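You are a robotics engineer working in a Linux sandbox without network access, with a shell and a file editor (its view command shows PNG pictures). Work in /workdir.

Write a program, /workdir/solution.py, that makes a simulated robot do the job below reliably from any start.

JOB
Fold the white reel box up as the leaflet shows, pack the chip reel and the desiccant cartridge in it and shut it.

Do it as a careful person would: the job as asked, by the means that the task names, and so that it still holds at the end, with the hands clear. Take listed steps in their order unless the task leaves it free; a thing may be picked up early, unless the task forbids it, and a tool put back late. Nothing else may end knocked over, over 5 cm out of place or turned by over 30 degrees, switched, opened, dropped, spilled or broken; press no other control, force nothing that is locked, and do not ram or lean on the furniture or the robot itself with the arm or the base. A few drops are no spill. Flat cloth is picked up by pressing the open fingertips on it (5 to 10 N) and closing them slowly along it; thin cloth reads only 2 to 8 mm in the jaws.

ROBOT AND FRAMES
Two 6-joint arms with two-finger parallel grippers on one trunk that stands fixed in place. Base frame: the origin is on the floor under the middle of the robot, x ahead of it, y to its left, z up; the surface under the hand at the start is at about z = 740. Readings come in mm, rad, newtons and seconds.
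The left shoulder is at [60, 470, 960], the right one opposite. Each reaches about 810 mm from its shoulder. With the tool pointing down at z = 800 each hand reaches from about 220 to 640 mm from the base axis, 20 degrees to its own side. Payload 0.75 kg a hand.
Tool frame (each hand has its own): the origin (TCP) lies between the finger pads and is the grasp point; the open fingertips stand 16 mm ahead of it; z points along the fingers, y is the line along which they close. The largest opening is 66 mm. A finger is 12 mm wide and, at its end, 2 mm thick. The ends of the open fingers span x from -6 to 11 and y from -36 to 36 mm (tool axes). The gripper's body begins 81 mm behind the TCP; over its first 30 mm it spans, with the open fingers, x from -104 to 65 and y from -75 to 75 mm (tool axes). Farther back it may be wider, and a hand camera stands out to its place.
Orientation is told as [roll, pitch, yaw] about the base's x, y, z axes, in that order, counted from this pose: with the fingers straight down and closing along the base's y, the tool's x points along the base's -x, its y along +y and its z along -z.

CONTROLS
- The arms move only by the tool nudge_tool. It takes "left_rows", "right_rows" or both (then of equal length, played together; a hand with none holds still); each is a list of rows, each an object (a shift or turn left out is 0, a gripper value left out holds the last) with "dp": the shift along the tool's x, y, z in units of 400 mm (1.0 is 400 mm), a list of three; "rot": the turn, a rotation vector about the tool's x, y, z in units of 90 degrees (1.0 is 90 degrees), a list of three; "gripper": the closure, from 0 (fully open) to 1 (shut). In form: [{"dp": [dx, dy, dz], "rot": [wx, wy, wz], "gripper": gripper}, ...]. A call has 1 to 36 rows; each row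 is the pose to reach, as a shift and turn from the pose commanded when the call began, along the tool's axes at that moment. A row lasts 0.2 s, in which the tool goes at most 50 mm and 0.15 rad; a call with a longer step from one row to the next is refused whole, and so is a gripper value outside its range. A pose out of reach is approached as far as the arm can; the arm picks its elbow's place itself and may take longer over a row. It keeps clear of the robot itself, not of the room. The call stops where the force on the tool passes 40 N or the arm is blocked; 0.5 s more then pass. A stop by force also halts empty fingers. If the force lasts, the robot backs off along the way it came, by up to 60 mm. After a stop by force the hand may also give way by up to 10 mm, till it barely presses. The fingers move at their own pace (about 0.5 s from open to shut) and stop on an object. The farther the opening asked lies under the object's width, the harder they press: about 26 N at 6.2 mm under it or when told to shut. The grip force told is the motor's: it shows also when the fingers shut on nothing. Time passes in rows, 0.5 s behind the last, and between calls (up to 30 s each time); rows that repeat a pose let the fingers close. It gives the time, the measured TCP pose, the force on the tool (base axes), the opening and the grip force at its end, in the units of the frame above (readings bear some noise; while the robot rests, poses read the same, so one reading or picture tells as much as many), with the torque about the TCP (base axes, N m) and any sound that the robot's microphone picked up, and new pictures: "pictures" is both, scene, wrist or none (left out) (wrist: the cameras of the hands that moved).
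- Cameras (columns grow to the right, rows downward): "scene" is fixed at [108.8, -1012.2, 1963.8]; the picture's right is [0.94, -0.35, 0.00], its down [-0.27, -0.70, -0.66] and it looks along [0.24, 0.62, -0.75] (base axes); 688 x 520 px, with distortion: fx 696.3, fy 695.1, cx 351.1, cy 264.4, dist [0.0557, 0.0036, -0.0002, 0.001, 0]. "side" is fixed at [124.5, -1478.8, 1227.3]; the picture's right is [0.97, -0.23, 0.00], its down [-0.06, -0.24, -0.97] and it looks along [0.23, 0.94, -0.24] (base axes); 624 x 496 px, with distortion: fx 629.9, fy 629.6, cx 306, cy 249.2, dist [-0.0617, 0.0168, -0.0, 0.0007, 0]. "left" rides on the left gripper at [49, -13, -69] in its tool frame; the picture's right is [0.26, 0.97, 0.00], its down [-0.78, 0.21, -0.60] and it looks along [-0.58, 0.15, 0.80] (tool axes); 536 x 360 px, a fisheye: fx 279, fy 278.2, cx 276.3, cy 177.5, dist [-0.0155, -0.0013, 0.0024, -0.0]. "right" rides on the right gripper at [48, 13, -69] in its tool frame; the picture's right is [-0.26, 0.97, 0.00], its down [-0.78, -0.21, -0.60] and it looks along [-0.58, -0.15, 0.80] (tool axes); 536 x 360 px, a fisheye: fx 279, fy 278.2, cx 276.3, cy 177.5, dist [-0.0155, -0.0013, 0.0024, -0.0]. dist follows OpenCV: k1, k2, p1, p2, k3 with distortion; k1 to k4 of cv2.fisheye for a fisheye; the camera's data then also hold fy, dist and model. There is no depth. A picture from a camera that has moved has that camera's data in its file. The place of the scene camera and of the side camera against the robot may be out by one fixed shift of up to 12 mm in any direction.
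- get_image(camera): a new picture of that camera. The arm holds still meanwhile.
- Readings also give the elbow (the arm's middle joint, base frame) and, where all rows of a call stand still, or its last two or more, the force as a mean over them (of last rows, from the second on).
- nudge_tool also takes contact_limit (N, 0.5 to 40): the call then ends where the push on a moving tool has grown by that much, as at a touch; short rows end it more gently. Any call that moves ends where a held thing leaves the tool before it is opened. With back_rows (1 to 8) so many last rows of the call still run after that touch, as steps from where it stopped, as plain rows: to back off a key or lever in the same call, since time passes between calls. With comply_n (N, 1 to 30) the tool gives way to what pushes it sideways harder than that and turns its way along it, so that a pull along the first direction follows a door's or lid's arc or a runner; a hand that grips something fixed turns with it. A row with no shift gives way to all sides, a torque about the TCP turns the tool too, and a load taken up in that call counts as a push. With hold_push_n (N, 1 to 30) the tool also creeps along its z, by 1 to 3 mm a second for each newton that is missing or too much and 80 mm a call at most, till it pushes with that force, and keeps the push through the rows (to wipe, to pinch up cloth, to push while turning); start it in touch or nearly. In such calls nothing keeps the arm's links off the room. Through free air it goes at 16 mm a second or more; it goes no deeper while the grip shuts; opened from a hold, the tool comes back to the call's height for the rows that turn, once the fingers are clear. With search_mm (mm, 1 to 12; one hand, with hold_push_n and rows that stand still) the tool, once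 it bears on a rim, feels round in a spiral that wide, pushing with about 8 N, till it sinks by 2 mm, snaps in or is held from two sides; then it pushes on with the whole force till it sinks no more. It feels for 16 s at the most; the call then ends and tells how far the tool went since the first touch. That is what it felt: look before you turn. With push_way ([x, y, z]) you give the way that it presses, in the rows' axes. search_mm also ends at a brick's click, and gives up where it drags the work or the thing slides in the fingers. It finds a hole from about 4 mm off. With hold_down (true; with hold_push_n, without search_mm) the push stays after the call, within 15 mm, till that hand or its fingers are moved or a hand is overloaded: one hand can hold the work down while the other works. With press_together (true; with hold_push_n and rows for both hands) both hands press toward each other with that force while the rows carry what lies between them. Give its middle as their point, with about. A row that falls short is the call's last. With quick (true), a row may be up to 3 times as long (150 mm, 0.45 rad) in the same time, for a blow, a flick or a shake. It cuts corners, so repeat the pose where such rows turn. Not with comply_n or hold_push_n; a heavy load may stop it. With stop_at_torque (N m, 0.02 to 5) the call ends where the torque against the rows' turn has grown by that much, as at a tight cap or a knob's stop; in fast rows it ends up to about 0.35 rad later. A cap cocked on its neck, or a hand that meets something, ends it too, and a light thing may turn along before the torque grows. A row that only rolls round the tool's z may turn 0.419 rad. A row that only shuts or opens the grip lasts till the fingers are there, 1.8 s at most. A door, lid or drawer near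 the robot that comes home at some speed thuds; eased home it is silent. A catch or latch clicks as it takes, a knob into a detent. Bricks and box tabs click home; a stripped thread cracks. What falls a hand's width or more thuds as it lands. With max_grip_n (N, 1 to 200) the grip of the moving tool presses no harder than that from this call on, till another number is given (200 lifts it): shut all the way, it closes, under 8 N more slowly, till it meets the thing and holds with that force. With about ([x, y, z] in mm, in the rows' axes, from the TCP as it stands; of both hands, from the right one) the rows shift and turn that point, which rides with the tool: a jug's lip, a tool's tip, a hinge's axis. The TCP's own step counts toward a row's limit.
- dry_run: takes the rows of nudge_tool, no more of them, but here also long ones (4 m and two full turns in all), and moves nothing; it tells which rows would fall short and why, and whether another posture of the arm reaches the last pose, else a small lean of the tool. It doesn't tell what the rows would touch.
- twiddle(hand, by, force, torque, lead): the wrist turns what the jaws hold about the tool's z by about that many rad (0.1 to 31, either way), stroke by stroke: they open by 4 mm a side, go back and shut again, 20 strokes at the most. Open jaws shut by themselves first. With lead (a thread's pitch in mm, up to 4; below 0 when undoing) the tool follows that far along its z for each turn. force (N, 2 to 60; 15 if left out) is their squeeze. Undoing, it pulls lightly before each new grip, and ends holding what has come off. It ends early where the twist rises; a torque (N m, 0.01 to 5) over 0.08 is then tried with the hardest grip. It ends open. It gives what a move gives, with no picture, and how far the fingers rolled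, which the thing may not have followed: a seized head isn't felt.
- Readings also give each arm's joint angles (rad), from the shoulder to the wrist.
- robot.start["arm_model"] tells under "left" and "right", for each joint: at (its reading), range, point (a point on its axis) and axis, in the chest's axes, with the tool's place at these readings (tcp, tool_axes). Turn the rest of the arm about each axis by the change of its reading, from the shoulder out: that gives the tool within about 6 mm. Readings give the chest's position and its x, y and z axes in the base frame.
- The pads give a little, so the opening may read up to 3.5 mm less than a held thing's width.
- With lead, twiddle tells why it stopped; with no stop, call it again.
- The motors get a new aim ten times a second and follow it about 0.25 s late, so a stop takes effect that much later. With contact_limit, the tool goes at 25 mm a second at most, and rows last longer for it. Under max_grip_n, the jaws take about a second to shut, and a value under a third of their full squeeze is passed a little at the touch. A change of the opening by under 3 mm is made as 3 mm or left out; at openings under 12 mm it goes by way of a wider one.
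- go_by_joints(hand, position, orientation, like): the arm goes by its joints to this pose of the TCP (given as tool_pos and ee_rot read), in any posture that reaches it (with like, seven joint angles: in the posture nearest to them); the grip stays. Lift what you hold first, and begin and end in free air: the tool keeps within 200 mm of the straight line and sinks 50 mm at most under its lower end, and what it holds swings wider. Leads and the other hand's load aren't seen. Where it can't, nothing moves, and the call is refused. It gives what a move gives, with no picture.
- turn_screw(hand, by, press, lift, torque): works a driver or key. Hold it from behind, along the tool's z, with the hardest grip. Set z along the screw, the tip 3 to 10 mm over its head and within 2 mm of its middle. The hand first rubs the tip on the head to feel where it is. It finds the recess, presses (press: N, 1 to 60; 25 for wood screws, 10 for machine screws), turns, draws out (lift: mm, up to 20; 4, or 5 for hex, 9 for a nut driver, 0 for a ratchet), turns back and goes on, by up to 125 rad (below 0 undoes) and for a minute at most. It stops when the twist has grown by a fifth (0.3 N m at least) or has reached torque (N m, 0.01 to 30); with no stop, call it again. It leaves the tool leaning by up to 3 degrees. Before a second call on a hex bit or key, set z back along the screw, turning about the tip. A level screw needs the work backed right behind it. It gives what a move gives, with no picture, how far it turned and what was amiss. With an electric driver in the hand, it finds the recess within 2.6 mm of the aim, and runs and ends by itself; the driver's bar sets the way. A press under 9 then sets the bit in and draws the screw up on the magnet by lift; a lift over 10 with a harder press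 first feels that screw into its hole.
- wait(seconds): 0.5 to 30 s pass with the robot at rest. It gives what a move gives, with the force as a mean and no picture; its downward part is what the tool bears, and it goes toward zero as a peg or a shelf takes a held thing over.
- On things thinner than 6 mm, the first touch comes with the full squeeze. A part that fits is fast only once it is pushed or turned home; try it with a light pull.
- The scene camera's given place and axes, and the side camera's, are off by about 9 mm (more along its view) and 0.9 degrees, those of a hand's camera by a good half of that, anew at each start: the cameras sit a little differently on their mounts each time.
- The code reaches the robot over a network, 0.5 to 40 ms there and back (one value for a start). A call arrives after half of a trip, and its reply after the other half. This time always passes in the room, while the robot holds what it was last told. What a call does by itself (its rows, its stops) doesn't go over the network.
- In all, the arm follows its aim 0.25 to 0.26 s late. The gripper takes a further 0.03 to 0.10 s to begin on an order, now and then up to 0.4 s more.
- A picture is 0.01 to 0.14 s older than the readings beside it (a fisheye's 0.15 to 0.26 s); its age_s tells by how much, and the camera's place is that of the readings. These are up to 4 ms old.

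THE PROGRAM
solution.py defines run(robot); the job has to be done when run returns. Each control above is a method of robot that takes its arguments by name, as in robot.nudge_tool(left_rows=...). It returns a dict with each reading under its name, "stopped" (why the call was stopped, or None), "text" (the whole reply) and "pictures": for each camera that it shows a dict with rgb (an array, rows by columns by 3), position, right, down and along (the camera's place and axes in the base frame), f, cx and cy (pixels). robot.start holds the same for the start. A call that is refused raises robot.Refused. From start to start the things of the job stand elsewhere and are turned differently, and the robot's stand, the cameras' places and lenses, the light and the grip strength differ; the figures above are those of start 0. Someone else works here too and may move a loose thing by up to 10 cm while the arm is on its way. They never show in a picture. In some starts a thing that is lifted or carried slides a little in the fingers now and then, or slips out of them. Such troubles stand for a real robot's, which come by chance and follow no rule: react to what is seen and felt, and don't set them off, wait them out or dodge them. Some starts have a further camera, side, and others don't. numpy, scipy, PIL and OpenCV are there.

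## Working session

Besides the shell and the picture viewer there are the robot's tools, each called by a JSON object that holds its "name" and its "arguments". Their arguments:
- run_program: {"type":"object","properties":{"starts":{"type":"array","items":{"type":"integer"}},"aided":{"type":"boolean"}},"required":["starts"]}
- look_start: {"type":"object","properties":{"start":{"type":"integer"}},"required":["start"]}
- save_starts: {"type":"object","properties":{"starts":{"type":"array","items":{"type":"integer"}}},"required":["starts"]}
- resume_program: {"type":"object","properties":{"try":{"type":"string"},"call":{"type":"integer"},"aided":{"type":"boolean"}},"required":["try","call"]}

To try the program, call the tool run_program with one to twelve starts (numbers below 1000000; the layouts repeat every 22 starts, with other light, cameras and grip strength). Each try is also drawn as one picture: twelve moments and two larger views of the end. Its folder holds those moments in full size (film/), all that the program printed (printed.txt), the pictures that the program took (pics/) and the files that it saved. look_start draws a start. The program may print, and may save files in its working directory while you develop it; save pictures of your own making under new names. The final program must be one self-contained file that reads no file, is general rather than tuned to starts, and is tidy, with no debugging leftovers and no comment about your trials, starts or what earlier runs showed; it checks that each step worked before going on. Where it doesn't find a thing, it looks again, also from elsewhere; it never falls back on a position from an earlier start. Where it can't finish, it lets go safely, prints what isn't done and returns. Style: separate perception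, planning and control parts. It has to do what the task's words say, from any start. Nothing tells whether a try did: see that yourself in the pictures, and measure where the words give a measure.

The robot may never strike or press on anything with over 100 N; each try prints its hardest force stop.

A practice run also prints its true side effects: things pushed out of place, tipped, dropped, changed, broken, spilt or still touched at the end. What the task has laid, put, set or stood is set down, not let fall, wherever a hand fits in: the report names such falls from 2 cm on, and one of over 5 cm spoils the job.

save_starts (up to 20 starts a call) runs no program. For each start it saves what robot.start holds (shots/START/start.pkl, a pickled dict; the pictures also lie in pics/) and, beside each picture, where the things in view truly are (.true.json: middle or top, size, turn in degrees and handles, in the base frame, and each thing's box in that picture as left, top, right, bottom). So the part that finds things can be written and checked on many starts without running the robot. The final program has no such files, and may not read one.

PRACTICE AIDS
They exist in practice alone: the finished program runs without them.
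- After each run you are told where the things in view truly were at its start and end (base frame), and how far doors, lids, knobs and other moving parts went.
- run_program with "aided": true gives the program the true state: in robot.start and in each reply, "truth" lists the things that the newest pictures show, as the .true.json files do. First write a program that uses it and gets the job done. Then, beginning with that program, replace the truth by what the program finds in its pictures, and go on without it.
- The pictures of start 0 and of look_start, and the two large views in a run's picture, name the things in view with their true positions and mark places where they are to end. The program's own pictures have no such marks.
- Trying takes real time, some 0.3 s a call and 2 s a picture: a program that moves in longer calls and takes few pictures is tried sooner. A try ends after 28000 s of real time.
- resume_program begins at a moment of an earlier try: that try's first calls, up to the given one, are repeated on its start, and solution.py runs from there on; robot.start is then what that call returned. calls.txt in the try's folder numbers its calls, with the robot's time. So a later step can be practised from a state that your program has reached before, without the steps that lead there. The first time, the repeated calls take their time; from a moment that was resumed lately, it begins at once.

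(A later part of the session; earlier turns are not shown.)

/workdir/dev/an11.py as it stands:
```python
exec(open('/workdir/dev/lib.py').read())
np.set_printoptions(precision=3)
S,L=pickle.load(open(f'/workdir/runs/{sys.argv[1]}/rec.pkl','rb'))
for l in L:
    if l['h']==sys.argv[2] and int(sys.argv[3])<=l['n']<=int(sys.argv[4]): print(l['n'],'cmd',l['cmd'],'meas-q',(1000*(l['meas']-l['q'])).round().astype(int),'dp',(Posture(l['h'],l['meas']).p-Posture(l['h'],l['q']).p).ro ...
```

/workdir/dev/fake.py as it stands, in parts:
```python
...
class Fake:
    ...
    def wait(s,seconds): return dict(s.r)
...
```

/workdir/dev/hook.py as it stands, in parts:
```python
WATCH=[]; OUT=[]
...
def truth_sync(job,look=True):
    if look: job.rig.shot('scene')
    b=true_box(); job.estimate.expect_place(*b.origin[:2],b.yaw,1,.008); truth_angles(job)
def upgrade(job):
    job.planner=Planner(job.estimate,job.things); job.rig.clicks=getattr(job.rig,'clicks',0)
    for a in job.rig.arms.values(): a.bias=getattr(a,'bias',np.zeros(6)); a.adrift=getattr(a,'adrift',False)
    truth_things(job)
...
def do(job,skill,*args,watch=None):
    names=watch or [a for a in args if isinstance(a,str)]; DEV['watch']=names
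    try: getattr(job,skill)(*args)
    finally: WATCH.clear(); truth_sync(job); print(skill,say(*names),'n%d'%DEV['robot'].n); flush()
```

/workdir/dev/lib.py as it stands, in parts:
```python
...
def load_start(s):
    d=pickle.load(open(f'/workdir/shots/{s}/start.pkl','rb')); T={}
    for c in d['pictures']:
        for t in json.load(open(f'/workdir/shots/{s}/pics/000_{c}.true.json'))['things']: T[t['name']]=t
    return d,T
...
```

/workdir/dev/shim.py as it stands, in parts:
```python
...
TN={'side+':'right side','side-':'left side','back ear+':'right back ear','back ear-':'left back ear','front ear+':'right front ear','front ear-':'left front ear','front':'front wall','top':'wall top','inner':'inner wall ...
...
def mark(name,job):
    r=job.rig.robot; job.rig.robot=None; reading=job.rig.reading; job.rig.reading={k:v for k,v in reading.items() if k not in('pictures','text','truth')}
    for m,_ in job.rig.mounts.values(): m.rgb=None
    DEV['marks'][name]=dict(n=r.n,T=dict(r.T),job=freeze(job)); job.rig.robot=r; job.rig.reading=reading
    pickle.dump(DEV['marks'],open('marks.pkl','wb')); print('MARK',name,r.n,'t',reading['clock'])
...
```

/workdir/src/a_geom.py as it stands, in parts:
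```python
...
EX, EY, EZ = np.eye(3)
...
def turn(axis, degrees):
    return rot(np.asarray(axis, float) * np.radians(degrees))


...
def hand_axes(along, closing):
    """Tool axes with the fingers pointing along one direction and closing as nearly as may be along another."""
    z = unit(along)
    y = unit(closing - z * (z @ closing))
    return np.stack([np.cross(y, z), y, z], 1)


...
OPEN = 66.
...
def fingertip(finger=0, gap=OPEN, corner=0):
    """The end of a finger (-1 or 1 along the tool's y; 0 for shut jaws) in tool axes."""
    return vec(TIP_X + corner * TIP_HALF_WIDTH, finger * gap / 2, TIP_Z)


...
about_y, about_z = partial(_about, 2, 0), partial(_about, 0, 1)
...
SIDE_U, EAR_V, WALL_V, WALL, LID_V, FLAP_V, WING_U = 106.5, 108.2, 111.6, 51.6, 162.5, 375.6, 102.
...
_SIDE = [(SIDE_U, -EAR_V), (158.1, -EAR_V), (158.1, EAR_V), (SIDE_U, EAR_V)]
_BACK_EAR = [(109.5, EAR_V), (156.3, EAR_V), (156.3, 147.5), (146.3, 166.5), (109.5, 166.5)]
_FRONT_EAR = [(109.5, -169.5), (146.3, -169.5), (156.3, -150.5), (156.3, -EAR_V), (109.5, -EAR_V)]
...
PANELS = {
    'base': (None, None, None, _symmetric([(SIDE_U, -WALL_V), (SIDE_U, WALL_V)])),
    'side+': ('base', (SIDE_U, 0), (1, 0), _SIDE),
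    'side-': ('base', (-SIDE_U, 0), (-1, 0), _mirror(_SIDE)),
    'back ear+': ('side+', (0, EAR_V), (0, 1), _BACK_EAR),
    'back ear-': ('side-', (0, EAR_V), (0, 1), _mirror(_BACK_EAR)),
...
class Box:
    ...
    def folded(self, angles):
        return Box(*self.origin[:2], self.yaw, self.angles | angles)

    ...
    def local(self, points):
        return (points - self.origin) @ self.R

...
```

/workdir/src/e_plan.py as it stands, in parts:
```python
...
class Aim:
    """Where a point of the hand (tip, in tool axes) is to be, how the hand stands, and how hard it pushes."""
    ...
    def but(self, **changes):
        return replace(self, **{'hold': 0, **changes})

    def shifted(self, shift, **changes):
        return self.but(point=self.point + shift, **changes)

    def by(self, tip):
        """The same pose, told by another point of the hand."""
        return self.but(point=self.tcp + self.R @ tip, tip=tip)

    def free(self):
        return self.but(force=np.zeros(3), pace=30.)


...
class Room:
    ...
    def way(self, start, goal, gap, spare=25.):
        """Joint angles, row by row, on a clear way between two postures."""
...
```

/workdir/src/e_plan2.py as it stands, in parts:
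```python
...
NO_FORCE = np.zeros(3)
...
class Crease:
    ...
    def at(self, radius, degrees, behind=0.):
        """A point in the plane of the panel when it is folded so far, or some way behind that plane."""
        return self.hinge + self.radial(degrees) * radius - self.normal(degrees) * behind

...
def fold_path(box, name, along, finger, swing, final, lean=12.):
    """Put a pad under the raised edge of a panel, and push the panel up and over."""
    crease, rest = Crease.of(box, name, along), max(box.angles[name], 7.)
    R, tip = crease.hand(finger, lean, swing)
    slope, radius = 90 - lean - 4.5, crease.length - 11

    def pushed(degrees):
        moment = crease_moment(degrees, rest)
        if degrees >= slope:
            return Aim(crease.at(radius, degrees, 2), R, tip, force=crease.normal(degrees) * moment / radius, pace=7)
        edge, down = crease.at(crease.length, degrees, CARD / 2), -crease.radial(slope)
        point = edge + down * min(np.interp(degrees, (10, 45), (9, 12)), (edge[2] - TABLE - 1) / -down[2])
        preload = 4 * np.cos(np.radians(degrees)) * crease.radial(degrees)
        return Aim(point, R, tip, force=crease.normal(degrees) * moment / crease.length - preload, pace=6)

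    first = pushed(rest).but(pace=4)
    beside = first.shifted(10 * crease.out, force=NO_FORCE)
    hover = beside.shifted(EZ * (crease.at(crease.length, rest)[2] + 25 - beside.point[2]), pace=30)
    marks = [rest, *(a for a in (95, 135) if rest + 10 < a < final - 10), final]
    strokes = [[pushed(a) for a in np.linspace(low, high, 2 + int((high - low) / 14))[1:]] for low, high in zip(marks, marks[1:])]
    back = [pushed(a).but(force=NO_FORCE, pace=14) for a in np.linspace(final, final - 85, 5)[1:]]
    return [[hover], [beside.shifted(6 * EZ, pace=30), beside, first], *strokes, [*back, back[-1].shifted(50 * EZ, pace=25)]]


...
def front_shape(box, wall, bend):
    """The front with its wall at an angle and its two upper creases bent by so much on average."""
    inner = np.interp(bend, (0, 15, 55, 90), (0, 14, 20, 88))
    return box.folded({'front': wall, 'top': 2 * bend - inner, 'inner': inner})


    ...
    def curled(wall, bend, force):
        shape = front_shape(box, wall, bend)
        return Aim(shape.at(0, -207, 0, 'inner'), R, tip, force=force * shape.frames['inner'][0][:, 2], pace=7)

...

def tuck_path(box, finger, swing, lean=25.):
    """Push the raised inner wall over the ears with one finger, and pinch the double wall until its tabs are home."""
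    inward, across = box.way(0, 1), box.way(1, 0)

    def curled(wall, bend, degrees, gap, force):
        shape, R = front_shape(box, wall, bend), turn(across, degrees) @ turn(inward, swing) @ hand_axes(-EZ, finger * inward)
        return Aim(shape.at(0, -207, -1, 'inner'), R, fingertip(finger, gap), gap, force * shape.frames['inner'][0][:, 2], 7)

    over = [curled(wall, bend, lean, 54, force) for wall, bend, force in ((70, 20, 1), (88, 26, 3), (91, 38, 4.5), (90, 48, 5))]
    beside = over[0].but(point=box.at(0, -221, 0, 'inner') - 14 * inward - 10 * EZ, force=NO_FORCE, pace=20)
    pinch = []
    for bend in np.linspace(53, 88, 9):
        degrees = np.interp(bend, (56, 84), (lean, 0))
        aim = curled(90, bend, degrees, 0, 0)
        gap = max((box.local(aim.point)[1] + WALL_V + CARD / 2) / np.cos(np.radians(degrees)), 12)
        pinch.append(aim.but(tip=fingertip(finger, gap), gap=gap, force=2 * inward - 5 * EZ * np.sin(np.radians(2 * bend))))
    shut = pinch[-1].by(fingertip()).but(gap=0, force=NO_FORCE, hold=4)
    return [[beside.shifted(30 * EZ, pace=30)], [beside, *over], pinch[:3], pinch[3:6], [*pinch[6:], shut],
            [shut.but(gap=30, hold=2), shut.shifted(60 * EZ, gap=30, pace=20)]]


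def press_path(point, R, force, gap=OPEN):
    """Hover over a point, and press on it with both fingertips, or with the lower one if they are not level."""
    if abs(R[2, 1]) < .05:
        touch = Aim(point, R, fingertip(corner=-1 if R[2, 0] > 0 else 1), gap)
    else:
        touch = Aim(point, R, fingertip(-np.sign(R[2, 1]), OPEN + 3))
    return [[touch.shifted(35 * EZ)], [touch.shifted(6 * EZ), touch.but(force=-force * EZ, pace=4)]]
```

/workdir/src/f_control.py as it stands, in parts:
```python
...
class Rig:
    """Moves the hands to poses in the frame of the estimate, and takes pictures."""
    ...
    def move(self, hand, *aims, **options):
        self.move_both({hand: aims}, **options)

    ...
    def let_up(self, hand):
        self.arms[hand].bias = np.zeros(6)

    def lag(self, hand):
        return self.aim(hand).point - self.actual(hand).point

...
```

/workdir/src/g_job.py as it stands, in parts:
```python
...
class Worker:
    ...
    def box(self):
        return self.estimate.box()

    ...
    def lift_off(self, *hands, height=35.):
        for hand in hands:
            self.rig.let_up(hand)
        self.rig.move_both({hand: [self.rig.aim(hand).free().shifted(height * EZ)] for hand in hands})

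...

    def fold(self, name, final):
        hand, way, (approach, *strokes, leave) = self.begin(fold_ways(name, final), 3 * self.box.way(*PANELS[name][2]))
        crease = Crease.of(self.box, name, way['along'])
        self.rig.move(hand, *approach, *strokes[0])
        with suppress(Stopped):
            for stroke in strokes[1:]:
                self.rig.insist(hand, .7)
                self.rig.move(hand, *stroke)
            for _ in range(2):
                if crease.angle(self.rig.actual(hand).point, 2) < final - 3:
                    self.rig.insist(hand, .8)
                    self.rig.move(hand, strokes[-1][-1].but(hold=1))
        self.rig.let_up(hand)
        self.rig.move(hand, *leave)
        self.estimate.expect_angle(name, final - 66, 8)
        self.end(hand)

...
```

{"name": "resume_program", "arguments": {"try": "040_start17", "call": 52, "aided": true}}

```text
start 17: the program ran to its end; ended at 422 s after 139 calls; force stops 0; side effects: none; picture: runs/043_start17/film.png
truly, at the start (base frame, mm): white reel box middle [413.0, 61.0, 741.0], turned -21.0 degrees; chip reel middle [626.0, -257.0, 835.0], turned 32.0 degrees; white reel box inside top [414.0, 63.0, 743.0], turned -21.0 degrees; desiccant cartridge middle [373.0, 518.0, 748.0], turned 145.0 degrees; white reel box left back ear middle [339.0, 236.0, 741.0], turned to 0.0 degrees (shut 90.0, open 0.0); white reel box back wall middle [462.0, 189.0, 741.0], turned to -0.0 degrees (shut 90.0, open 0.0); white reel box left side middle [290.0, 108.0, 741.0], turned to 0.0 degrees (shut 90.0, open 0.0); white reel box left lid wing middle [396.0, 360.0, 741.0], turned to 0.0 degrees (shut 90.0, open 0.0); white reel box lid middle [509.0, 312.0,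 741.0], turned to 0.0 degrees (shut 90.0, open 0.0); white reel box right back ear middle [585.0, 142.0, 741.0], turned to 0.0 degrees (shut 90.0, open 0.0); white reel box right side middle [537.0, 14.0, 741.0], turned to 0.0 degrees (shut 90.0, open 0.0); white reel box left front ear middle [241.0, -20.0, 741.0], turned to -0.0 degrees (shut 90.0, open 0.0); white reel box right lid wing middle [625.0, 272.0, 741.0], turned to 0.0 degrees (shut 90.0, open 0.0); white reel box front wall middle [364.0, -67.0, 741.0], turned to -0.0 degrees (shut 90.0, open 0.0); white reel box lid flap middle [555.0, 432.0, 741.0], turned to 0.0 degrees (shut 90.0, open 0.0); white reel box wall top middle [354.0, -94.0, 741.0], turned to -0.0 degrees (shut 90.0, open 0.0)
truly, at the end (base frame, mm): white reel box middle [411.0, 48.0, 742.0], turned -22.0 degrees; chip reel middle [626.0, -257.0, 835.0], turned 32.0 degrees; white reel box inside top [411.0, 50.0, 743.0], turned -22.0 degrees; desiccant cartridge middle [373.0, 518.0, 748.0], turned 145.0 degrees; white reel box left lid wing middle [400.0, 347.0, 742.0], turned to 1.4 degrees (shut 90.0, open 0.0); white reel box left back ear middle [378.0, 189.0, 770.0], turned to 69.3 degrees (shut 90.0, open 0.0); white reel box inner wall middle [356.0, -87.0, 811.0], turned to 19.0 degrees (shut 90.0, open 0.0); white reel box lid middle [512.0, 298.0, 742.0], turned to -0.0 degrees (shut 90.0, open 0.0); white reel box wall top middle [356.0, -87.0, 783.0], turned to 25.0 degrees (shut 90.0, open 0.0); white reel box back wall middle [462.0, 176.0, 742.0], turned to 0.0 degrees (shut 90.0, open 0.0); white reel box left side middle [309.0, 90.0, 767.0], turned to 82.1 degrees (shut 90.0, open 0.0); white reel box lid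 flap middle [559.0, 416.0, 742.0], turned to 0.1 degrees (shut 90.0, open 0.0); white reel box right front ear middle [444.0, -87.0, 771.0], turned to 80.5 degrees (shut 90.0, open 0.0); white reel box front wall middle [363.0, -71.0, 761.0], turned to 48.8 degrees (shut 90.0, open 0.0); white reel box right back ear middle [531.0, 125.0, 770.0], turned to 72.6 degrees (shut 90.0, open 0.0); white reel box left front ear middle [294.0, -25.0, 771.0], turned to 83.2 degrees (shut 90.0, open 0.0)
truly, parts that move: white reel box left back ear turns from 90 (shut) to 0 (open) degrees: 0 at the start, -68.8 to 136.3 on the way, 69.3 at the end; white reel box back wall turns from 90 (shut) to 0 (open) degrees: -0 at the start, -3.7 to 13.3 on the way, 0 at the end; white reel box left side turns from 90 (shut) to 0 (open) degrees: 0 at the start, 0 to 159.3 on the way, 82.1 at the end; white reel box left lid wing turns from 90 (shut) to 0 (open) degrees: 0 at the start, 0 to 3.9 on the way, 1.4 at the end; white reel box lid turns from 90 (shut) to 0 (open) degrees: 0 at the start, -2.2 to 4.8 on the way, -0 at the end; white reel box right back ear turns from 90 (shut) to 0 (open) degrees: 0 at the start, -74.5 to 145.4 on the way, 72.6 at the end; white reel box right side turns from 90 (shut) to 0 (open) degrees: 0 at the start, 0 to 160.1 on the way, 82.3 at the end; white reel box left front ear turns from 90 (shut) to 0 (open) degrees: -0 at the start, -68.8 to 165.1 on the way, 83.2 at the end
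fold [413 58 y-22 side+=85.4? front ear+=-33.4] n65
   0.89 right nside+ a-85 f1 s12 l14 | (2,-1,1)92/-29 | (-8,-4,-4)145/-29 | (-4,-4,-2)159/-69 | (1,-0,0)85/-33
fold [413 58 y-22 side+=87.9? front ear+=-35.2] n76
   0.89 right nside+ a-85 f1 s12 l14 | (-7,-4,-2)144/-33 | (-4,-2,-2)159/-72 | (1,-1,1)88/-35
fold [413 58 y-22 side+=90.1? front ear+=-36.7] n87
   0.94 right nside+ a-85 f1 s12 l14 | (-4,-3,-2)142/-35 | (-1,-3,-0)160/-74 | (1,2,0)90/-37
MARK one 87 t 187.1
drag [416 48 y-20 side+=89.8] n93
tilt [416 46 y-21 side-=9.7 side+=90.0?] n104
   0.58 right nside+ a-70 f-1 s15 | (1,-1,-1)-0/89 | (9,-6,-8)40/92 t42 | (2,2,1)2/90 t2
fold [411 50 y-22 side-=82.2 front ear-=-34.7?] n117
   0.36 right nside- a40 f1 s-24 l14 | (-4,-0,2)88/0 | (3,0,-0)137/-3 | (-1,0,7)147/-28 | (2,-0,0)159/-69 | (-1,-1,2)82/-35
MARK sides 117 t 257.6
sweep_ear [411 50 y-22 front ear-=83.2 side-=82.6] n130
   0.21 right nfront ear- h270 l13 r90 | (1,1,0)-35/82 | (-0,1,1)60/92 | (0,1,1)124/92 | (-4,2,2)165/88 | (1,2,0)83/83
sweep_ear [411 50 y-22 back ear+=72.7 side+=82.2?] n143
   0.46 left nback ear+ h315 l26 r270 | (1,1,-2)-37/90 | (-2,1,-1)52/92 | (-0,0,0)105/89 | (2,3,0)145/82 | (1,2,-1)73/82
sweep_ear [411 50 y-22 back ear-=69.4 side-=77.2] n156
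   0.98 left nback ear- h225 l13 r90 | (1,-1,-1)-35/83 | (1,1,-1)59/87 | (2,1,1)102/85 | (-2,1,-3)136/80 | (0,0,3)70/77
sweep_ear [411 50 y-22 front ear+=80.2 side+=82.8?] n169
   0.94 right nfront ear+ h135 l13 r0 | (-3,5,1)-37/82 | (-1,-0,0)59/92 | (-0,1,1)109/92 | (6,-1,2)159/87 | (0,1,2)80/83
MARK ears 169 t 367.8
tilt [410 49 y-22 front=9.7 top=0.2 inner=-0.0 side+=82.8? side-=82.9] n180
   0.63 left nside- a60 f1 s15 | (-1,1,-2)-0/0/-0/83/89 | (-1,4,-2)41/0/-0/83/90 t41 | (1,1,1)2/0/-0/83/83 t2
MARK tilted 180 t 394.2
work_front [411 48 y-22 front=48.8 top=25.0 inner=19.0 side+=82.3? side-=82.1 front ear+=80.5 front ear-=83.2] n191
   0.55 right f-1 s-12 | (3,-2,2)92/46/44/82/82/105/103 | (-0,0,0)49/25/19/82/82/80/83
MARK curled 191 t 422.5
```

```bash
cd /workdir; python3 dev/an11.py 043_start17 right 88 93 | cut -c1-170;  python3 dev/an11.py 043_start17 left 88 93 | cut -c1-170; python3 - <<'E'
s=open('src/e_plan2.py').read()
a=s.index("    over = [curled("); b=s.index("def press_path")
s=s[:a]+'''    over = [curled(wall, bend, lean, OPEN, force) for wall, bend, force in ((70, 22, 1), (86, 28, 3), (88, 38, 4.5), (87, 48, 5))]
    beside = over[0].but(point=box.at(0, -221, 0, 'inner') - 14 * inward - 10 * EZ, force=NO_FORCE, pace=20)
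    pinch = []
    for bend in np.linspace(53, 88, 9):
        degrees = np.interp(bend, (56, 84), (lean, 0))
        aim = curled(87, bend, degrees, 0, 0)
        gap = max((box.local(aim.point)[1] + WALL_V + np.interp(bend, (62, 84), (10, 4))) / np.cos(np.radians(degrees)), 12)
        pinch.append(aim.but(tip=fingertip(finger, gap), gap=gap, force=-5 * EZ * np.sin(np.radians(2 * bend))))
    shut = pinch[-1].shifted(2.5 * inward).by(fingertip()).but(gap=0, force=NO_FORCE, hold=4)
    return [[beside.shifted(30 * EZ, pace=30)], [beside, *over], pinch[:2], pinch[2:4], pinch[4:6], pinch[6:], [shut],
            [shut.but(gap=30, hold=2), shut.shifted(60 * EZ, gap=30, pace=20)]]


'''+s[b:]
s=s.replace("inner = np.interp(bend, (0, 15, 55, 90), (0, 14, 20, 88))","inner = np.interp(bend, (0, 15, 55, 90), (0, 12, 42, 88))")
open('src/e_plan2.py','w').write(s)
E
cat > dev/x1.py <<'E'
def trial(robot,job):
    upgrade(job); truth_sync(job); W=['front','top','inner','side+','side-']
    do(job,'work_front',tuck_path,watch=W+['front ear+','front ear-']); mark('tray',job)
E
dev/mk "pre hook x1" 043_start17 curled; python3 dev/fake.py 17 | grep -v MARK
```

```text
89 cmd [0.953 0.853 1.113 0.026 0.881 0.039] meas-q [ 3 -4 14  2 -5 -2] dp [-3.6 -1.2 -2.3] F [-7.0, -9.9, 3.5] M [-0.2, 0.22, -0.06]
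90 cmd [0.953 0.935 1.135 0.024 0.826 0.04 ] meas-q [  5 -10  17  -4   2   0] dp [-4.1 -2.3  0.2] F [-5.7, -8.2, 20.0] M [-0.18, 0.25, 0.05]
91 cmd [ 0.859  0.852  1.241  0.061  0.775 -0.073] meas-q [ 23 -10  17  -1  -1   3] dp [-12.5   5.7   0.9] F [5.8, 12.3, 1.5] M [-0.22, 0.13, 0.1]
92 cmd [ 0.859  0.714  1.196  0.058  0.914 -0.068] meas-q [-1 -4 -4  1  6  0] dp [0.9 0.2 3.4] F [0.8, 1.2, -5.3] M [0.25, -0.17, 0.0]
88 cmd [-0.365  0.727  1.343  0.039  0.892 -0.015] meas-q [ -1 -10  14  -1 -11   0] dp [-1.5 -0.3  1.4] F [-10.5, 4.6, 1.8] M [-0.12, -0.14, 0.04]
90 cmd [-0.364  0.809  1.371  0.038  0.825 -0.015] meas-q [-2 -5 13  3  4 -7] dp [-4.7  1.2 -1.3] F [-8.0, 3.6, 14.5] M [0.05, 0.24, 0.06]
91 cmd [-0.415  0.741  1.445  0.047  0.788 -0.067] meas-q [11 -2  6  1  2  5] dp [ 0.3  6.5 -0.5] F [11.7, -2.6, 1.1] M [0.15, 0.27, 0.0]
92 cmd [-0.416  0.6    1.396  0.047  0.943 -0.065] meas-q [  1  -6  16  -2 -13   7] dp [-2.   0.7 -1.4] F [2.1, -1.4, -5.3] M [-0.04, -0.32, -0.05]
call 191
work_front front top inner side+ side- front ear+ front ear- n204
   0.76 right f1 s12
cpu 1 s
```

{"name": "resume_program", "arguments": {"try": "043_start17", "call": 191, "aided": true}}

```text
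start 17: the program ran to its end; ended at 450 s after 16 calls; force stops 0; side effects: none; picture: runs/044_start17/film.png
truly, at the start (base frame, mm): white reel box middle [413.0, 61.0, 741.0], turned -21.0 degrees; chip reel middle [626.0, -257.0, 835.0], turned 32.0 degrees; white reel box inside top [414.0, 63.0, 743.0], turned -21.0 degrees; desiccant cartridge middle [373.0, 518.0, 748.0], turned 145.0 degrees; white reel box left back ear middle [339.0, 236.0, 741.0], turned to 0.0 degrees (shut 90.0, open 0.0); white reel box back wall middle [462.0, 189.0, 741.0], turned to -0.0 degrees (shut 90.0, open 0.0); white reel box left side middle [290.0, 108.0, 741.0], turned to 0.0 degrees (shut 90.0, open 0.0); white reel box left lid wing middle [396.0, 360.0, 741.0], turned to 0.0 degrees (shut 90.0, open 0.0); white reel box lid middle [509.0, 312.0, 741.0], turned to 0.0 degrees (shut 90.0, open 0.0); white reel box right back ear middle [585.0, 142.0, 741.0], turned to 0.0 degrees (shut 90.0, open 0.0); white reel box right side middle [537.0, 14.0, 741.0], turned to 0.0 degrees (shut 90.0, open 0.0); white reel box left front ear middle [241.0, -20.0, 741.0], turned to -0.0 degrees (shut 90.0, open 0.0); white reel box right lid wing middle [625.0, 272.0, 741.0], turned to 0.0 degrees (shut 90.0, open 0.0); white reel box front wall middle [364.0, -67.0, 741.0], turned to -0.0 degrees (shut 90.0, open 0.0); white reel box lid flap middle [555.0, 432.0, 741.0], turned to 0.0 degrees (shut 90.0, open 0.0); white reel box wall top middle [354.0, -94.0, 741.0], turned to -0.0 degrees (shut 90.0, open 0.0)
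truly, at the end (base frame, mm): white reel box middle [411.0, 48.0, 741.0], turned -22.0 degrees; chip reel middle [626.0, -257.0, 835.0], turned 32.0 degrees; white reel box inside top [411.0, 50.0, 743.0], turned -22.0 degrees; desiccant cartridge middle [373.0, 518.0, 748.0], turned 145.0 degrees; white reel box left lid wing middle [400.0, 347.0, 742.0], turned to 1.4 degrees (shut 90.0, open 0.0); white reel box left back ear middle [378.0, 189.0, 770.0], turned to 69.3 degrees (shut 90.0, open 0.0); white reel box lid middle [512.0, 298.0, 741.0], turned to -0.0 degrees (shut 90.0, open 0.0); white reel box inner wall middle [363.0, -68.0, 804.0], turned to 62.1 degrees (shut 90.0, open 0.0); white reel box wall top middle [356.0, -86.0, 784.0], turned to 28.0 degrees (shut 90.0, open 0.0); white reel box back wall middle [462.0, 175.0, 741.0], turned to 0.0 degrees (shut 90.0, open 0.0); white reel box left side middle [309.0, 89.0, 767.0], turned to 82.9 degrees (shut 90.0, open 0.0); white reel box lid flap middle [560.0, 416.0, 742.0], turned to 0.1 degrees (shut 90.0, open 0.0); white reel box front wall middle [363.0, -70.0, 761.0], turned to 50.7 degrees (shut 90.0, open 0.0); white reel box right front ear middle [442.0, -84.0, 768.0], turned to 85.5 degrees (shut 90.0, open 0.0); white reel box right back ear middle [529.0, 126.0, 768.0], turned to 72.6 degrees (shut 90.0, open 0.0); white reel box left front ear middle [294.0, -25.0, 770.0], turned to 83.2 degrees (shut 90.0, open 0.0)
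truly, parts that move: white reel box left back ear turns from 90 (shut) to 0 (open) degrees: 0 at the start, -68.8 to 136.3 on the way, 69.3 at the end; white reel box back wall turns from 90 (shut) to 0 (open) degrees: -0 at the start, -3.7 to 13.3 on the way, 0 at the end; white reel box left side turns from 90 (shut) to 0 (open) degrees: 0 at the start, 0 to 159.3 on the way, 82.9 at the end; white reel box left lid wing turns from 90 (shut) to 0 (open) degrees: 0 at the start, 0 to 3.9 on the way, 1.4 at the end; white reel box lid turns from 90 (shut) to 0 (open) degrees: 0 at the start, -2.2 to 4.8 on the way, -0 at the end; white reel box right back ear turns from 90 (shut) to 0 (open) degrees: 0 at the start, -74.5 to 145.4 on the way, 72.6 at the end; white reel box right side turns from 90 (shut) to 0 (open) degrees: 0 at the start, 0 to 160.1 on the way, 87.8 at the end; white reel box left front ear turns from 90 (shut) to 0 (open) degrees: -0 at the start, -68.8 to 165.1 on the way, 83.2 at the end
work_front [411 48 y-22 front=50.7 top=28.0 inner=62.1 side+=87.8? side-=82.9 front ear+=85.5 front ear-=83.2] n207
   0.76 right f1 s12 | (0,-2,-2)91/48/49/83/83/96/97 | (0,-1,-0)91/49/65/84/84/95/95 g56 | (1,2,1)91/49/79/85/85/93/93 g46 | (1,3,3)88/50/92/86/86/89/89 g34 | (1,4,6)89/53/111/87/87/90/90 g18 | (1,-3,5)91/57/122/88/88/90/90 g8 | (-1,2,0)51/28/63/88/83/86/84 g30
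MARK tray 207 t 450.2
```

```bash
cd /workdir; python3 - <<'E'
exec(open('dev/lib.py').read())
for s in(17,4):
  d,T=load_start(s); b=T['white reel box']; R=about_z(np.radians(b['yaw']))
  for n in('front wall','wall top','inner wall','inside','right side','right front ear','lid','lid flap','right lid wing','back wall'):
    t=T.get('white reel box '+n)
    if t: print(n,{k:(((np.array(v)-b['centre'])@R).round(1).tolist() if k in('centre','pivot','top') else v) for k,v in t.items() if k not in('name','box')})
  print({k:v for k,v in b.items() if k!='box'})
  break
E
sed -n '/^#20[3-4]/,/^#205/p' runs/044_start17/texts.txt | grep -E "^#|right_(ft|grip|mom)|sound|heard" | paste - - - - -
```

```text
front wall {'centre': [0.1, -137.1, 0.0], 'moves': 'turns', 'axis': [-0.93, 0.36, 0.0], 'pivot': [-0.1, -111.4, 0.0], 'now': -0.0, 'shut_open': [90.0, 0.0]}
wall top {'centre': [0.5, -165.8, 0.0], 'moves': 'turns', 'axis': [-0.93, 0.36, 0.0], 'pivot': [0.3, -162.7, 0.0], 'now': -0.0, 'shut_open': [90.0, 0.0]}
inside {'top': [0.2, 2.2, 2.0], 'size': [186.0, 186.0], 'yaw': -21.0}
right side {'centre': [132.6, 0.6, 0.0], 'moves': 'turns', 'axis': [-0.36, -0.93, 0.0], 'pivot': [107.0, 0.4, 0.0], 'now': 0.0, 'shut_open': [90.0, 0.0]}
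lid {'centre': [-0.3, 268.7, 0.0], 'moves': 'turns', 'axis': [0.93, -0.36, 0.0], 'pivot': [-0.3, 162.7, 0.0], 'now': 0.0, 'shut_open': [90.0, 0.0]}
lid flap {'centre': [-0.4, 397.2, 0.0], 'handles': [[560.0, 444.0, 741.0]], 'moves': 'turns', 'axis': [0.93, -0.36, 0.0], 'pivot': [-0.7, 375.7, 0.0], 'now': 0.0, 'shut_open': [90.0, 0.0]}
right lid wing {'centre': [122.3, 273.0, 0.0], 'handles': [[643.0, 278.0, 741.0]], 'moves': 'turns', 'axis': [-0.36, -0.93, 0.0], 'pivot': [102.2, 269.5, 0.0], 'now': 0.0, 'shut_open': [90.0, 0.0]}
back wall {'centre': [-0.1, 137.1, 0.0], 'moves': 'turns', 'axis': [0.93, -0.36, 0.0], 'pivot': [0.1, 111.4, 0.0], 'now': -0.0, 'shut_open': [90.0, 0.0]}
{'name': 'white reel box', 'centre': [413.0, 61.0, 741.0], 'size': [213.0, 223.0, 3.0], 'yaw': -21.0, 'tilt': 0, 'foot_top_z': [740.0, 743.0]}
#203 nudge_tool {'right_rows': 6}	right_ft_force: [1.1, 1.6, -6.1]	right_moment: [0.24, -0.14, -0.08]	right_gripper_width: 30.2	right_gripper_force: 0.1
#204 nudge_tool {'left_rows': 4}	right_ft_force: [0.8, 0.5, -5.4]	right_moment: [0.23, -0.16, -0.1]	right_gripper_width: 30.2	right_gripper_force: 0.2
#205 nudge_tool {'left_rows': 13}				
```

```bash
cd /workdir; grep -E "^#|right_(ft|gripper)|sound|heard|click" runs/044_start17/texts.txt | sed -n '/^#196/,/^#204/p' | paste - - - - | cut -c1-200; python3 - <<'E'
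import pickle,glob,json
for f in sorted(glob.glob('/workdir/shots/*/pics/000_scene.true.json'))[:40]:
    T={t['name']:t for t in json.load(open(f))['things']}
    if 'white reel box inner wall' in T:
        import numpy as np
        b=T['white reel box']; y=np.radians(b['yaw']); R=np.array([[np.cos(y),-np.sin(y),0],[np.sin(y),np.cos(y),0],[0,0,1]]); t=T['white reel box inner wall']
        print(f[15:18],{k:((np.array(v)-b['centre'])@R).round(1).tolist() for k,v in t.items() if k in('centre','pivot','handles')},b['size']) if int(f.split('/')[3])%7==0 else 0
E
ls runs/044_start17/pics | tail -3; ls v | head -50
```

```text
#196 get_image {'camera': 'right'}	#197 nudge_tool {'right_rows': 19}	right_ft_force: [-6.8, -8.6, 10.8]	right_gripper_width: 65.3
right_gripper_force: 0.0	#198 nudge_tool {'right_rows': 3}	right_ft_force: [-5.5, -6.5, 8.1]	right_gripper_width: 55.6
right_gripper_force: 0.3	#199 nudge_tool {'right_rows': 2}	right_ft_force: [-4.9, -6.0, 7.3]	right_gripper_width: 46.0
right_gripper_force: 1.3	#200 nudge_tool {'right_rows': 2}	right_ft_force: [-6.6, -6.2, 8.7]	right_gripper_width: 33.6
right_gripper_force: 2.2	#201 nudge_tool {'right_rows': 3}	right_ft_force: [0.4, 0.2, 4.7]	right_gripper_width: 18.5
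right_gripper_force: 19.2	#202 nudge_tool {'right_rows': 5}	right_ft_force: [-9.3, -12.8, 11.9]	right_gripper_width: 8.4
right_gripper_force: 22.3	#203 nudge_tool {'right_rows': 6}	right_ft_force: [1.1, 1.6, -6.1]	right_gripper_width: 30.2
right_gripper_force: 0.1	#204 nudge_tool {'left_rows': 4}		
28/ {'centre': [-1.0, -194.8, 0.0], 'handles': [[-1.5, -211.9, 0.0]], 'pivot': [-1.2, -169.8, 0.0]} [213.0, 223.0, 3.0]
35/ {'centre': [1.9, -194.1, 0.0], 'handles': [[1.4, -211.3, 0.0]], 'pivot': [0.9, -169.5, 0.0]} [213.0, 223.0, 3.0]
7/p {'centre': [0.4, -194.3, 0.0], 'handles': [[1.1, -211.4, 0.0]], 'pivot': [0.4, -169.0, 0.0]} [213.0, 223.0, 3.0]
239_right.png
251_scene.json
251_scene.png
a.png
b.png
leaf.png
scenes0.png
scenes1.png
scenes2.png
tops.png
```

```bash
cd /workdir; python3 - <<'E'
s=open('src/e_plan2.py').read()
a=s.index("def tuck_path"); b=s.index("def press_path")
s=s[:a]+'''def tuck_path(box, finger, swing, lean=25.):
    """Push the inner wall over the ears with one finger close to its crease, then pinch the double wall while that
    finger strokes the inner wall down."""
    inward, across = box.way(0, 1), box.way(1, 0)

    def pushed(wall, top, inner, radius, force, degrees=lean, pinch=True):
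        shape = box.folded({'front': wall, 'top': top, 'inner': inner})
        point, normal = shape.at(0, -169.2 - radius, -1, 'inner'), shape.frames['inner'][0][:, 2]
        gap = (box.local(point)[1] + WALL_V + 4) / np.cos(np.radians(degrees)) - force * (normal @ -inward) / 4 if pinch else 40
        R = turn(across, degrees) @ turn(inward, swing) @ hand_axes(-EZ, finger * inward)
        return Aim(point, R, fingertip(finger, gap), gap, force * (normal[2] * EZ if pinch else normal), 6)

    rest = [box.angles[name] for name in ('front', 'top', 'inner')]
    beside = pushed(rest[0] - 12, *rest[1:], 18, 0, pinch=False).but(pace=20)
    over = [pushed(*shape, pinch=False) for shape in ((*rest, 16, 1), (70, 25, 19, 15, 3), (86, 30, 20, 14, 5), (88, 50, 24, 14, 9))]
    pinch = [pushed(*shape) for shape in ((88, 70, 28, 13, 14), (88, 82, 34, 13, 16), (88, 90, 42, 15, 16), (88, 92, 54, 19, 15),
                                          (88, 92, 66, 24, 13, 14), (88, 92, 78, 30, 12, 5), (89, 91, 90, 36, 14, 0))]
    home = pinch[-1].by(fingertip()).shifted(-2 * EZ, force=-12 * EZ, hold=2)
    return [[beside.shifted(40 * EZ, pace=30)], [beside, *over], pinch[:1], pinch[1:2], pinch[2:3], pinch[3:5], pinch[5:], [home], [home.but(gap=0, hold=3)],
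            [home.free().but(gap=30, hold=2), home.free().shifted(60 * EZ, gap=30, pace=20)]]


'''+s[b:]
open('src/e_plan2.py','w').write(s)
E
dev/mk "pre hook x1" 043_start17 curled; python3 dev/fake.py 17 | grep -v MARK
```

```text
call 191
work_front front top inner side+ side- front ear+ front ear- n206
   0.61 right f1 s12
cpu 0 s
```

{"name": "resume_program", "arguments": {"try": "043_start17", "call": 191, "aided": true}}

```text
start 17: the program ran to its end; ended at 436 s after 9 calls; force stops 1, the hardest at 40 N; side effects: ship box is still touched; ship box inner is still touched; picture: runs/045_start17/film.png
truly, at the start (base frame, mm): white reel box middle [413.0, 61.0, 741.0], turned -21.0 degrees; chip reel middle [626.0, -257.0, 835.0], turned 32.0 degrees; white reel box inside top [414.0, 63.0, 743.0], turned -21.0 degrees; desiccant cartridge middle [373.0, 518.0, 748.0], turned 145.0 degrees; white reel box left back ear middle [339.0, 236.0, 741.0], turned to 0.0 degrees (shut 90.0, open 0.0); white reel box back wall middle [462.0, 189.0, 741.0], turned to -0.0 degrees (shut 90.0, open 0.0); white reel box left side middle [290.0, 108.0, 741.0], turned to 0.0 degrees (shut 90.0, open 0.0); white reel box left lid wing middle [396.0, 360.0, 741.0], turned to 0.0 degrees (shut 90.0, open 0.0); white reel box lid middle [509.0, 312.0, 741.0], turned to 0.0 degrees (shut 90.0, open 0.0); white reel box right back ear middle [585.0, 142.0, 741.0], turned to 0.0 degrees (shut 90.0, open 0.0); white reel box right side middle [537.0, 14.0, 741.0], turned to 0.0 degrees (shut 90.0, open 0.0); white reel box left front ear middle [241.0, -20.0, 741.0], turned to -0.0 degrees (shut 90.0, open 0.0); white reel box right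 lid wing middle [625.0, 272.0, 741.0], turned to 0.0 degrees (shut 90.0, open 0.0); white reel box front wall middle [364.0, -67.0, 741.0], turned to -0.0 degrees (shut 90.0, open 0.0); white reel box lid flap middle [555.0, 432.0, 741.0], turned to 0.0 degrees (shut 90.0, open 0.0); white reel box wall top middle [354.0, -94.0, 741.0], turned to -0.0 degrees (shut 90.0, open 0.0)
truly, at the end (base frame, mm): white reel box middle [411.0, 48.0, 741.0], turned -22.0 degrees; chip reel middle [626.0, -257.0, 835.0], turned 32.0 degrees; white reel box inside top [412.0, 50.0, 743.0], turned -22.0 degrees; desiccant cartridge middle [373.0, 518.0, 748.0], turned 145.0 degrees; white reel box wall top middle [371.0, -51.0, 795.0], turned to 53.5 degrees (shut 90.0, open 0.0); white reel box inner wall middle [381.0, -26.0, 797.0], turned to 34.0 degrees (shut 90.0, open 0.0); white reel box front wall middle [369.0, -55.0, 767.0], turned to 91.3 degrees (shut 90.0, open 0.0); white reel box right front ear middle [447.0, -78.0, 770.0], turned to 98.5 degrees (shut 90.0, open 0.0); white reel box back wall middle [462.0, 175.0, 741.0], turned to 0.0 degrees (shut 90.0, open 0.0); white reel box left front ear middle [297.0, -18.0, 770.0], turned to 98.9 degrees (shut 90.0, open 0.0); white reel box right back ear middle [531.0, 125.0, 770.0], turned to 72.6 degrees (shut 90.0, open 0.0); white reel box left back ear middle [378.0, 189.0, 770.0], turned to 69.3 degrees (shut 90.0, open 0.0); white reel box left side middle [309.0, 89.0, 767.0], turned to 83.0 degrees (shut 90.0, open 0.0); white reel box right side middle [512.0, 7.0, 767.0], turned to 83.0 degrees (shut 90.0, open 0.0); white reel box lid middle [512.0, 298.0, 742.0], turned to -0.0 degrees (shut 90.0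, open 0.0); white reel box left lid wing middle [400.0, 347.0, 742.0], turned to 1.4 degrees (shut 90.0, open 0.0)
truly, parts that move: white reel box left back ear turns from 90 (shut) to 0 (open) degrees: 0 at the start, 0 to 69.3 on the way, 69.3 at the end; white reel box back wall turns from 90 (shut) to 0 (open) degrees: -0 at the start, -0 to -0 on the way, 0 at the end; white reel box left side turns from 90 (shut) to 0 (open) degrees: 0 at the start, 0 to 83 on the way, 83 at the end; white reel box left lid wing turns from 90 (shut) to 0 (open) degrees: 0 at the start, 0 to 1.4 on the way, 1.4 at the end; white reel box lid turns from 90 (shut) to 0 (open) degrees: 0 at the start, 0 to 0 on the way, -0 at the end; white reel box right back ear turns from 90 (shut) to 0 (open) degrees: 0 at the start, 0 to 72.6 on the way, 72.6 at the end; white reel box right side turns from 90 (shut) to 0 (open) degrees: 0 at the start, 0 to 83 on the way, 83 at the end; white reel box left front ear turns from 90 (shut) to 0 (open) degrees: -0 at the start, -0 to 98.9 on the way, 98.9 at the end
work_front [411 48 y-22 front=91.3 top=53.5 inner=34.0 side+=83.0 side-=83.0 front ear+=98.5 front ear-=98.9] n200
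   0.61 right f1 s12 | (1,-2,-2)92/46/30/82/81/100/98 g40 | (1,-4,2)91/52/38/83/83/98/98 g24 | (0,0,0)91/54/34/83/83/98/99 g23
move_both:1322 < move:1308 < work_front:1546 < do:1671 < trial:1675 <run_path>.Stopped: stopped in row 1 (right hand): the force on the tool passed its limit at 40 N (the readings are from after the stop); the commanded pose is now the measured one
```

```bash
cd /workdir; python3 - <<'E'
s=open('src/g_job.py').read()
s=s.replace("def fold(self, name, final):","def fold(self, name, final, dwell=0):")
s=s.replace("""        self.rig.let_up(hand)
        self.rig.move(hand, *leave)""","""            if dwell:
                self.rig.wait(dwell)
        self.rig.let_up(hand)
        self.rig.move(hand, *leave)""")
open('src/g_job.py','w').write(s)
s=open('src/f_control.py').read()
s=s.replace("    def lag(self, hand):","    def wait(self, seconds):\n        self.reading = self.robot.wait(seconds=seconds)\n\n    def lag(self, hand):")
open('src/f_control.py','w').write(s)
E
cat > dev/x1.py <<'E'
def trial(robot,job):
    upgrade(job); truth_sync(job)
    for f,d in((145,0),(145,0),(145,25),(145,25),(145,0),(145,0)): do(job,'fold','side+',f,d,watch=['side+'])
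E
dev/mk "pre hook x1" 038_start17 rolled; python3 dev/fake.py 17 | tail -1
```

```text
call 38
cpu 1 s
```

{"name": "resume_program", "arguments": {"try": "038_start17", "call": 38, "aided": true}}

```text
start 17: the program ran to its end; ended at 288 s after 67 calls; force stops 0; side effects: none; picture: runs/046_start17/film.png
truly, at the start (base frame, mm): white reel box middle [413.0, 61.0, 741.0], turned -21.0 degrees; chip reel middle [626.0, -257.0, 835.0], turned 32.0 degrees; white reel box inside top [414.0, 63.0, 743.0], turned -21.0 degrees; desiccant cartridge middle [373.0, 518.0, 748.0], turned 145.0 degrees; white reel box left back ear middle [339.0, 236.0, 741.0], turned to 0.0 degrees (shut 90.0, open 0.0); white reel box back wall middle [462.0, 189.0, 741.0], turned to -0.0 degrees (shut 90.0, open 0.0); white reel box left side middle [290.0, 108.0, 741.0], turned to 0.0 degrees (shut 90.0, open 0.0); white reel box left lid wing middle [396.0, 360.0, 741.0], turned to 0.0 degrees (shut 90.0, open 0.0); white reel box lid middle [509.0, 312.0, 741.0], turned to 0.0 degrees (shut 90.0, open 0.0); white reel box right back ear middle [585.0, 142.0, 741.0], turned to 0.0 degrees (shut 90.0, open 0.0); white reel box right side middle [537.0, 14.0, 741.0], turned to 0.0 degrees (shut 90.0, open 0.0); white reel box left front ear middle [241.0, -20.0, 741.0], turned to -0.0 degrees (shut 90.0, open 0.0); white reel box right lid wing middle [625.0, 272.0, 741.0], turned to 0.0 degrees (shut 90.0, open 0.0); white reel box front wall middle [364.0, -67.0, 741.0], turned to -0.0 degrees (shut 90.0, open 0.0); white reel box lid flap middle [555.0, 432.0, 741.0], turned to 0.0 degrees (shut 90.0, open 0.0); white reel box wall top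 middle [354.0, -94.0, 741.0], turned to -0.0 degrees (shut 90.0, open 0.0)
truly, at the end (base frame, mm): white reel box middle [413.0, 56.0, 741.0], turned -22.0 degrees; chip reel middle [626.0, -257.0, 835.0], turned 32.0 degrees; white reel box inside top [414.0, 58.0, 743.0], turned -22.0 degrees; desiccant cartridge middle [373.0, 518.0, 748.0], turned 145.0 degrees; white reel box left lid wing middle [401.0, 355.0, 742.0], turned to 0.1 degrees (shut 90.0, open 0.0); white reel box left back ear middle [342.0, 233.0, 742.0], turned to -0.0 degrees (shut 90.0, open 0.0); white reel box lid middle [513.0, 306.0, 741.0], turned to -0.0 degrees (shut 90.0, open 0.0); white reel box back wall middle [464.0, 184.0, 742.0], turned to 0.0 degrees (shut 90.0, open 0.0); white reel box inner wall middle [341.0, -124.0, 742.0], turned to -0.0 degrees (shut 90.0, open 0.0); white reel box right front ear middle [477.0, -112.0, 768.0], turned to -34.4 degrees (shut 90.0, open 0.0); white reel box left side middle [291.0, 106.0, 742.0], turned to 1.0 degrees (shut 90.0, open 0.0); white reel box wall top middle [351.0, -98.0, 742.0], turned to -0.0 degrees (shut 90.0, open 0.0); white reel box lid flap middle [561.0, 425.0, 741.0], turned to 0.0 degrees (shut 90.0, open 0.0); white reel box front wall middle [362.0, -71.0, 742.0], turned to 0.1 degrees (shut 90.0, open 0.0); white reel box right back ear middle [575.0, 133.0, 768.0], turned to -35.2 degrees (shut 90.0, open 0.0); reel holder middle [624.0, -258.0, 761.0], turned -58.0 degrees
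truly, parts that move: white reel box left back ear turns from 90 (shut) to 0 (open) degrees: 0 at the start, 0 to 0 on the way, -0 at the end; white reel box back wall turns from 90 (shut) to 0 (open) degrees: -0 at the start, -0 to -0 on the way, 0 at the end; white reel box left side turns from 90 (shut) to 0 (open) degrees: 0 at the start, 0 to 1 on the way, 1 at the end; white reel box left lid wing turns from 90 (shut) to 0 (open) degrees: 0 at the start, 0 to 0.2 on the way, 0.1 at the end; white reel box lid turns from 90 (shut) to 0 (open) degrees: 0 at the start, 0 to 0 on the way, -0 at the end; white reel box right back ear turns from 90 (shut) to 0 (open) degrees: 0 at the start, -63.2 to 0.1 on the way, -35.2 at the end; white reel box right side turns from 90 (shut) to 0 (open) degrees: 0 at the start, 0 to 156.1 on the way, 93.4 at the end; white reel box left front ear turns from 90 (shut) to 0 (open) degrees: -0 at the start, -0 to -0 on the way, -0 at the end
fold [413 57 y-22 side+=76.9?] n51
   0.69 right nside+ a-85 f1 s24 l14 | (3,-5,4)91 | (2,-3,1)142 | (-0,-3,-2)147 | (4,0,-0)77
fold [413 57 y-22 side+=79.9?] n62
   1.00 right nside+ a-85 f1 s24 l14 | (0,-1,1)95 | (-2,-4,1)146 | (3,-0,-2)80
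fold [413 56 y-22 side+=93.4?] n74
   1.00 right nside+ a-85 f1 s24 l14 | (1,-0,0)94 | (-2,-4,1)146 | (1,-1,2)93
fold [413 57 y-22 side+=93.3?] n85
   1.00 right nside+ a-85 f1 s24 l14 | (-4,-4,-2)150 | (2,1,1)93
fold [413 57 y-22 side+=93.3?] n95
   1.00 right nside+ a-85 f1 s24 l14 | (-4,-4,-3)151 | (1,-1,-0)93
fold [413 56 y-22 side+=93.4?] n105
   1.00 right nside+ a-85 f1 s24 l14 | (-4,-4,-1)150 | (1,1,-1)93
```

```bash
cd /workdir; python3 - <<'E'
s=open('src/e_plan2.py').read()
s=s.replace("np.linspace(final, final - 85, 5)[1:]]","np.linspace(final, np.clip(final - 80, 65, 75), 5)[1:]]")
s=s.replace("(109.5, EAR_V), (156.3","(109.5, EAR_V), (156.3")
open('src/e_plan2.py','w').write(s)
s=open('dev/hook.py').read()
s+='''
_wait0=Rig.wait
def _wait(s,t):
    _wait0(s,t)
    if WATCH: OUT.append('w'+'/'.join('%.0f'%s.robot.T[TN[n]]['now'] if TN[n] in s.robot.new else '?' for n in WATCH[1:]))
Rig.wait=_wait
'''
open('dev/hook.py','w').write(s)
E
cat > dev/x1.py <<'E'
def trial(robot,job):
    upgrade(job); truth_sync(job)
    do(job,'fold','side+',148,14,watch=['side+','front ear+']); mark('one',job)
    do(job,'tilt','side-',watch=['side-','side+']); do(job,'fold','side-',150,20,watch=['side-','front ear-']); mark('sides',job)
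    for n in('front ear-','back ear+','back ear-','front ear+'): do(job,'sweep_ear',n,watch=[n,PANELS[n][0]])
    mark('ears',job); W=['front','top','inner','side+','side-']
    do(job,'tilt','front',watch=W); mark('tilted',job); do(job,'work_front',curl_path,watch=W+['front ear+','front ear-']); mark('curled',job)
    for n in('side+','side-'): do(job,'fold',n,96)
    mark('square',job); do(job,'work_front',tuck_path,watch=W+['front ear+','front ear-']); mark('tray',job)
E
dev/mk "pre hook x1" 038_start17 rolled; python3 dev/fake.py 17 | tail -3
```

```text
call 38
   0.61 right f1 s24
MARK tray 162 t 380.7
cpu 6 s
```

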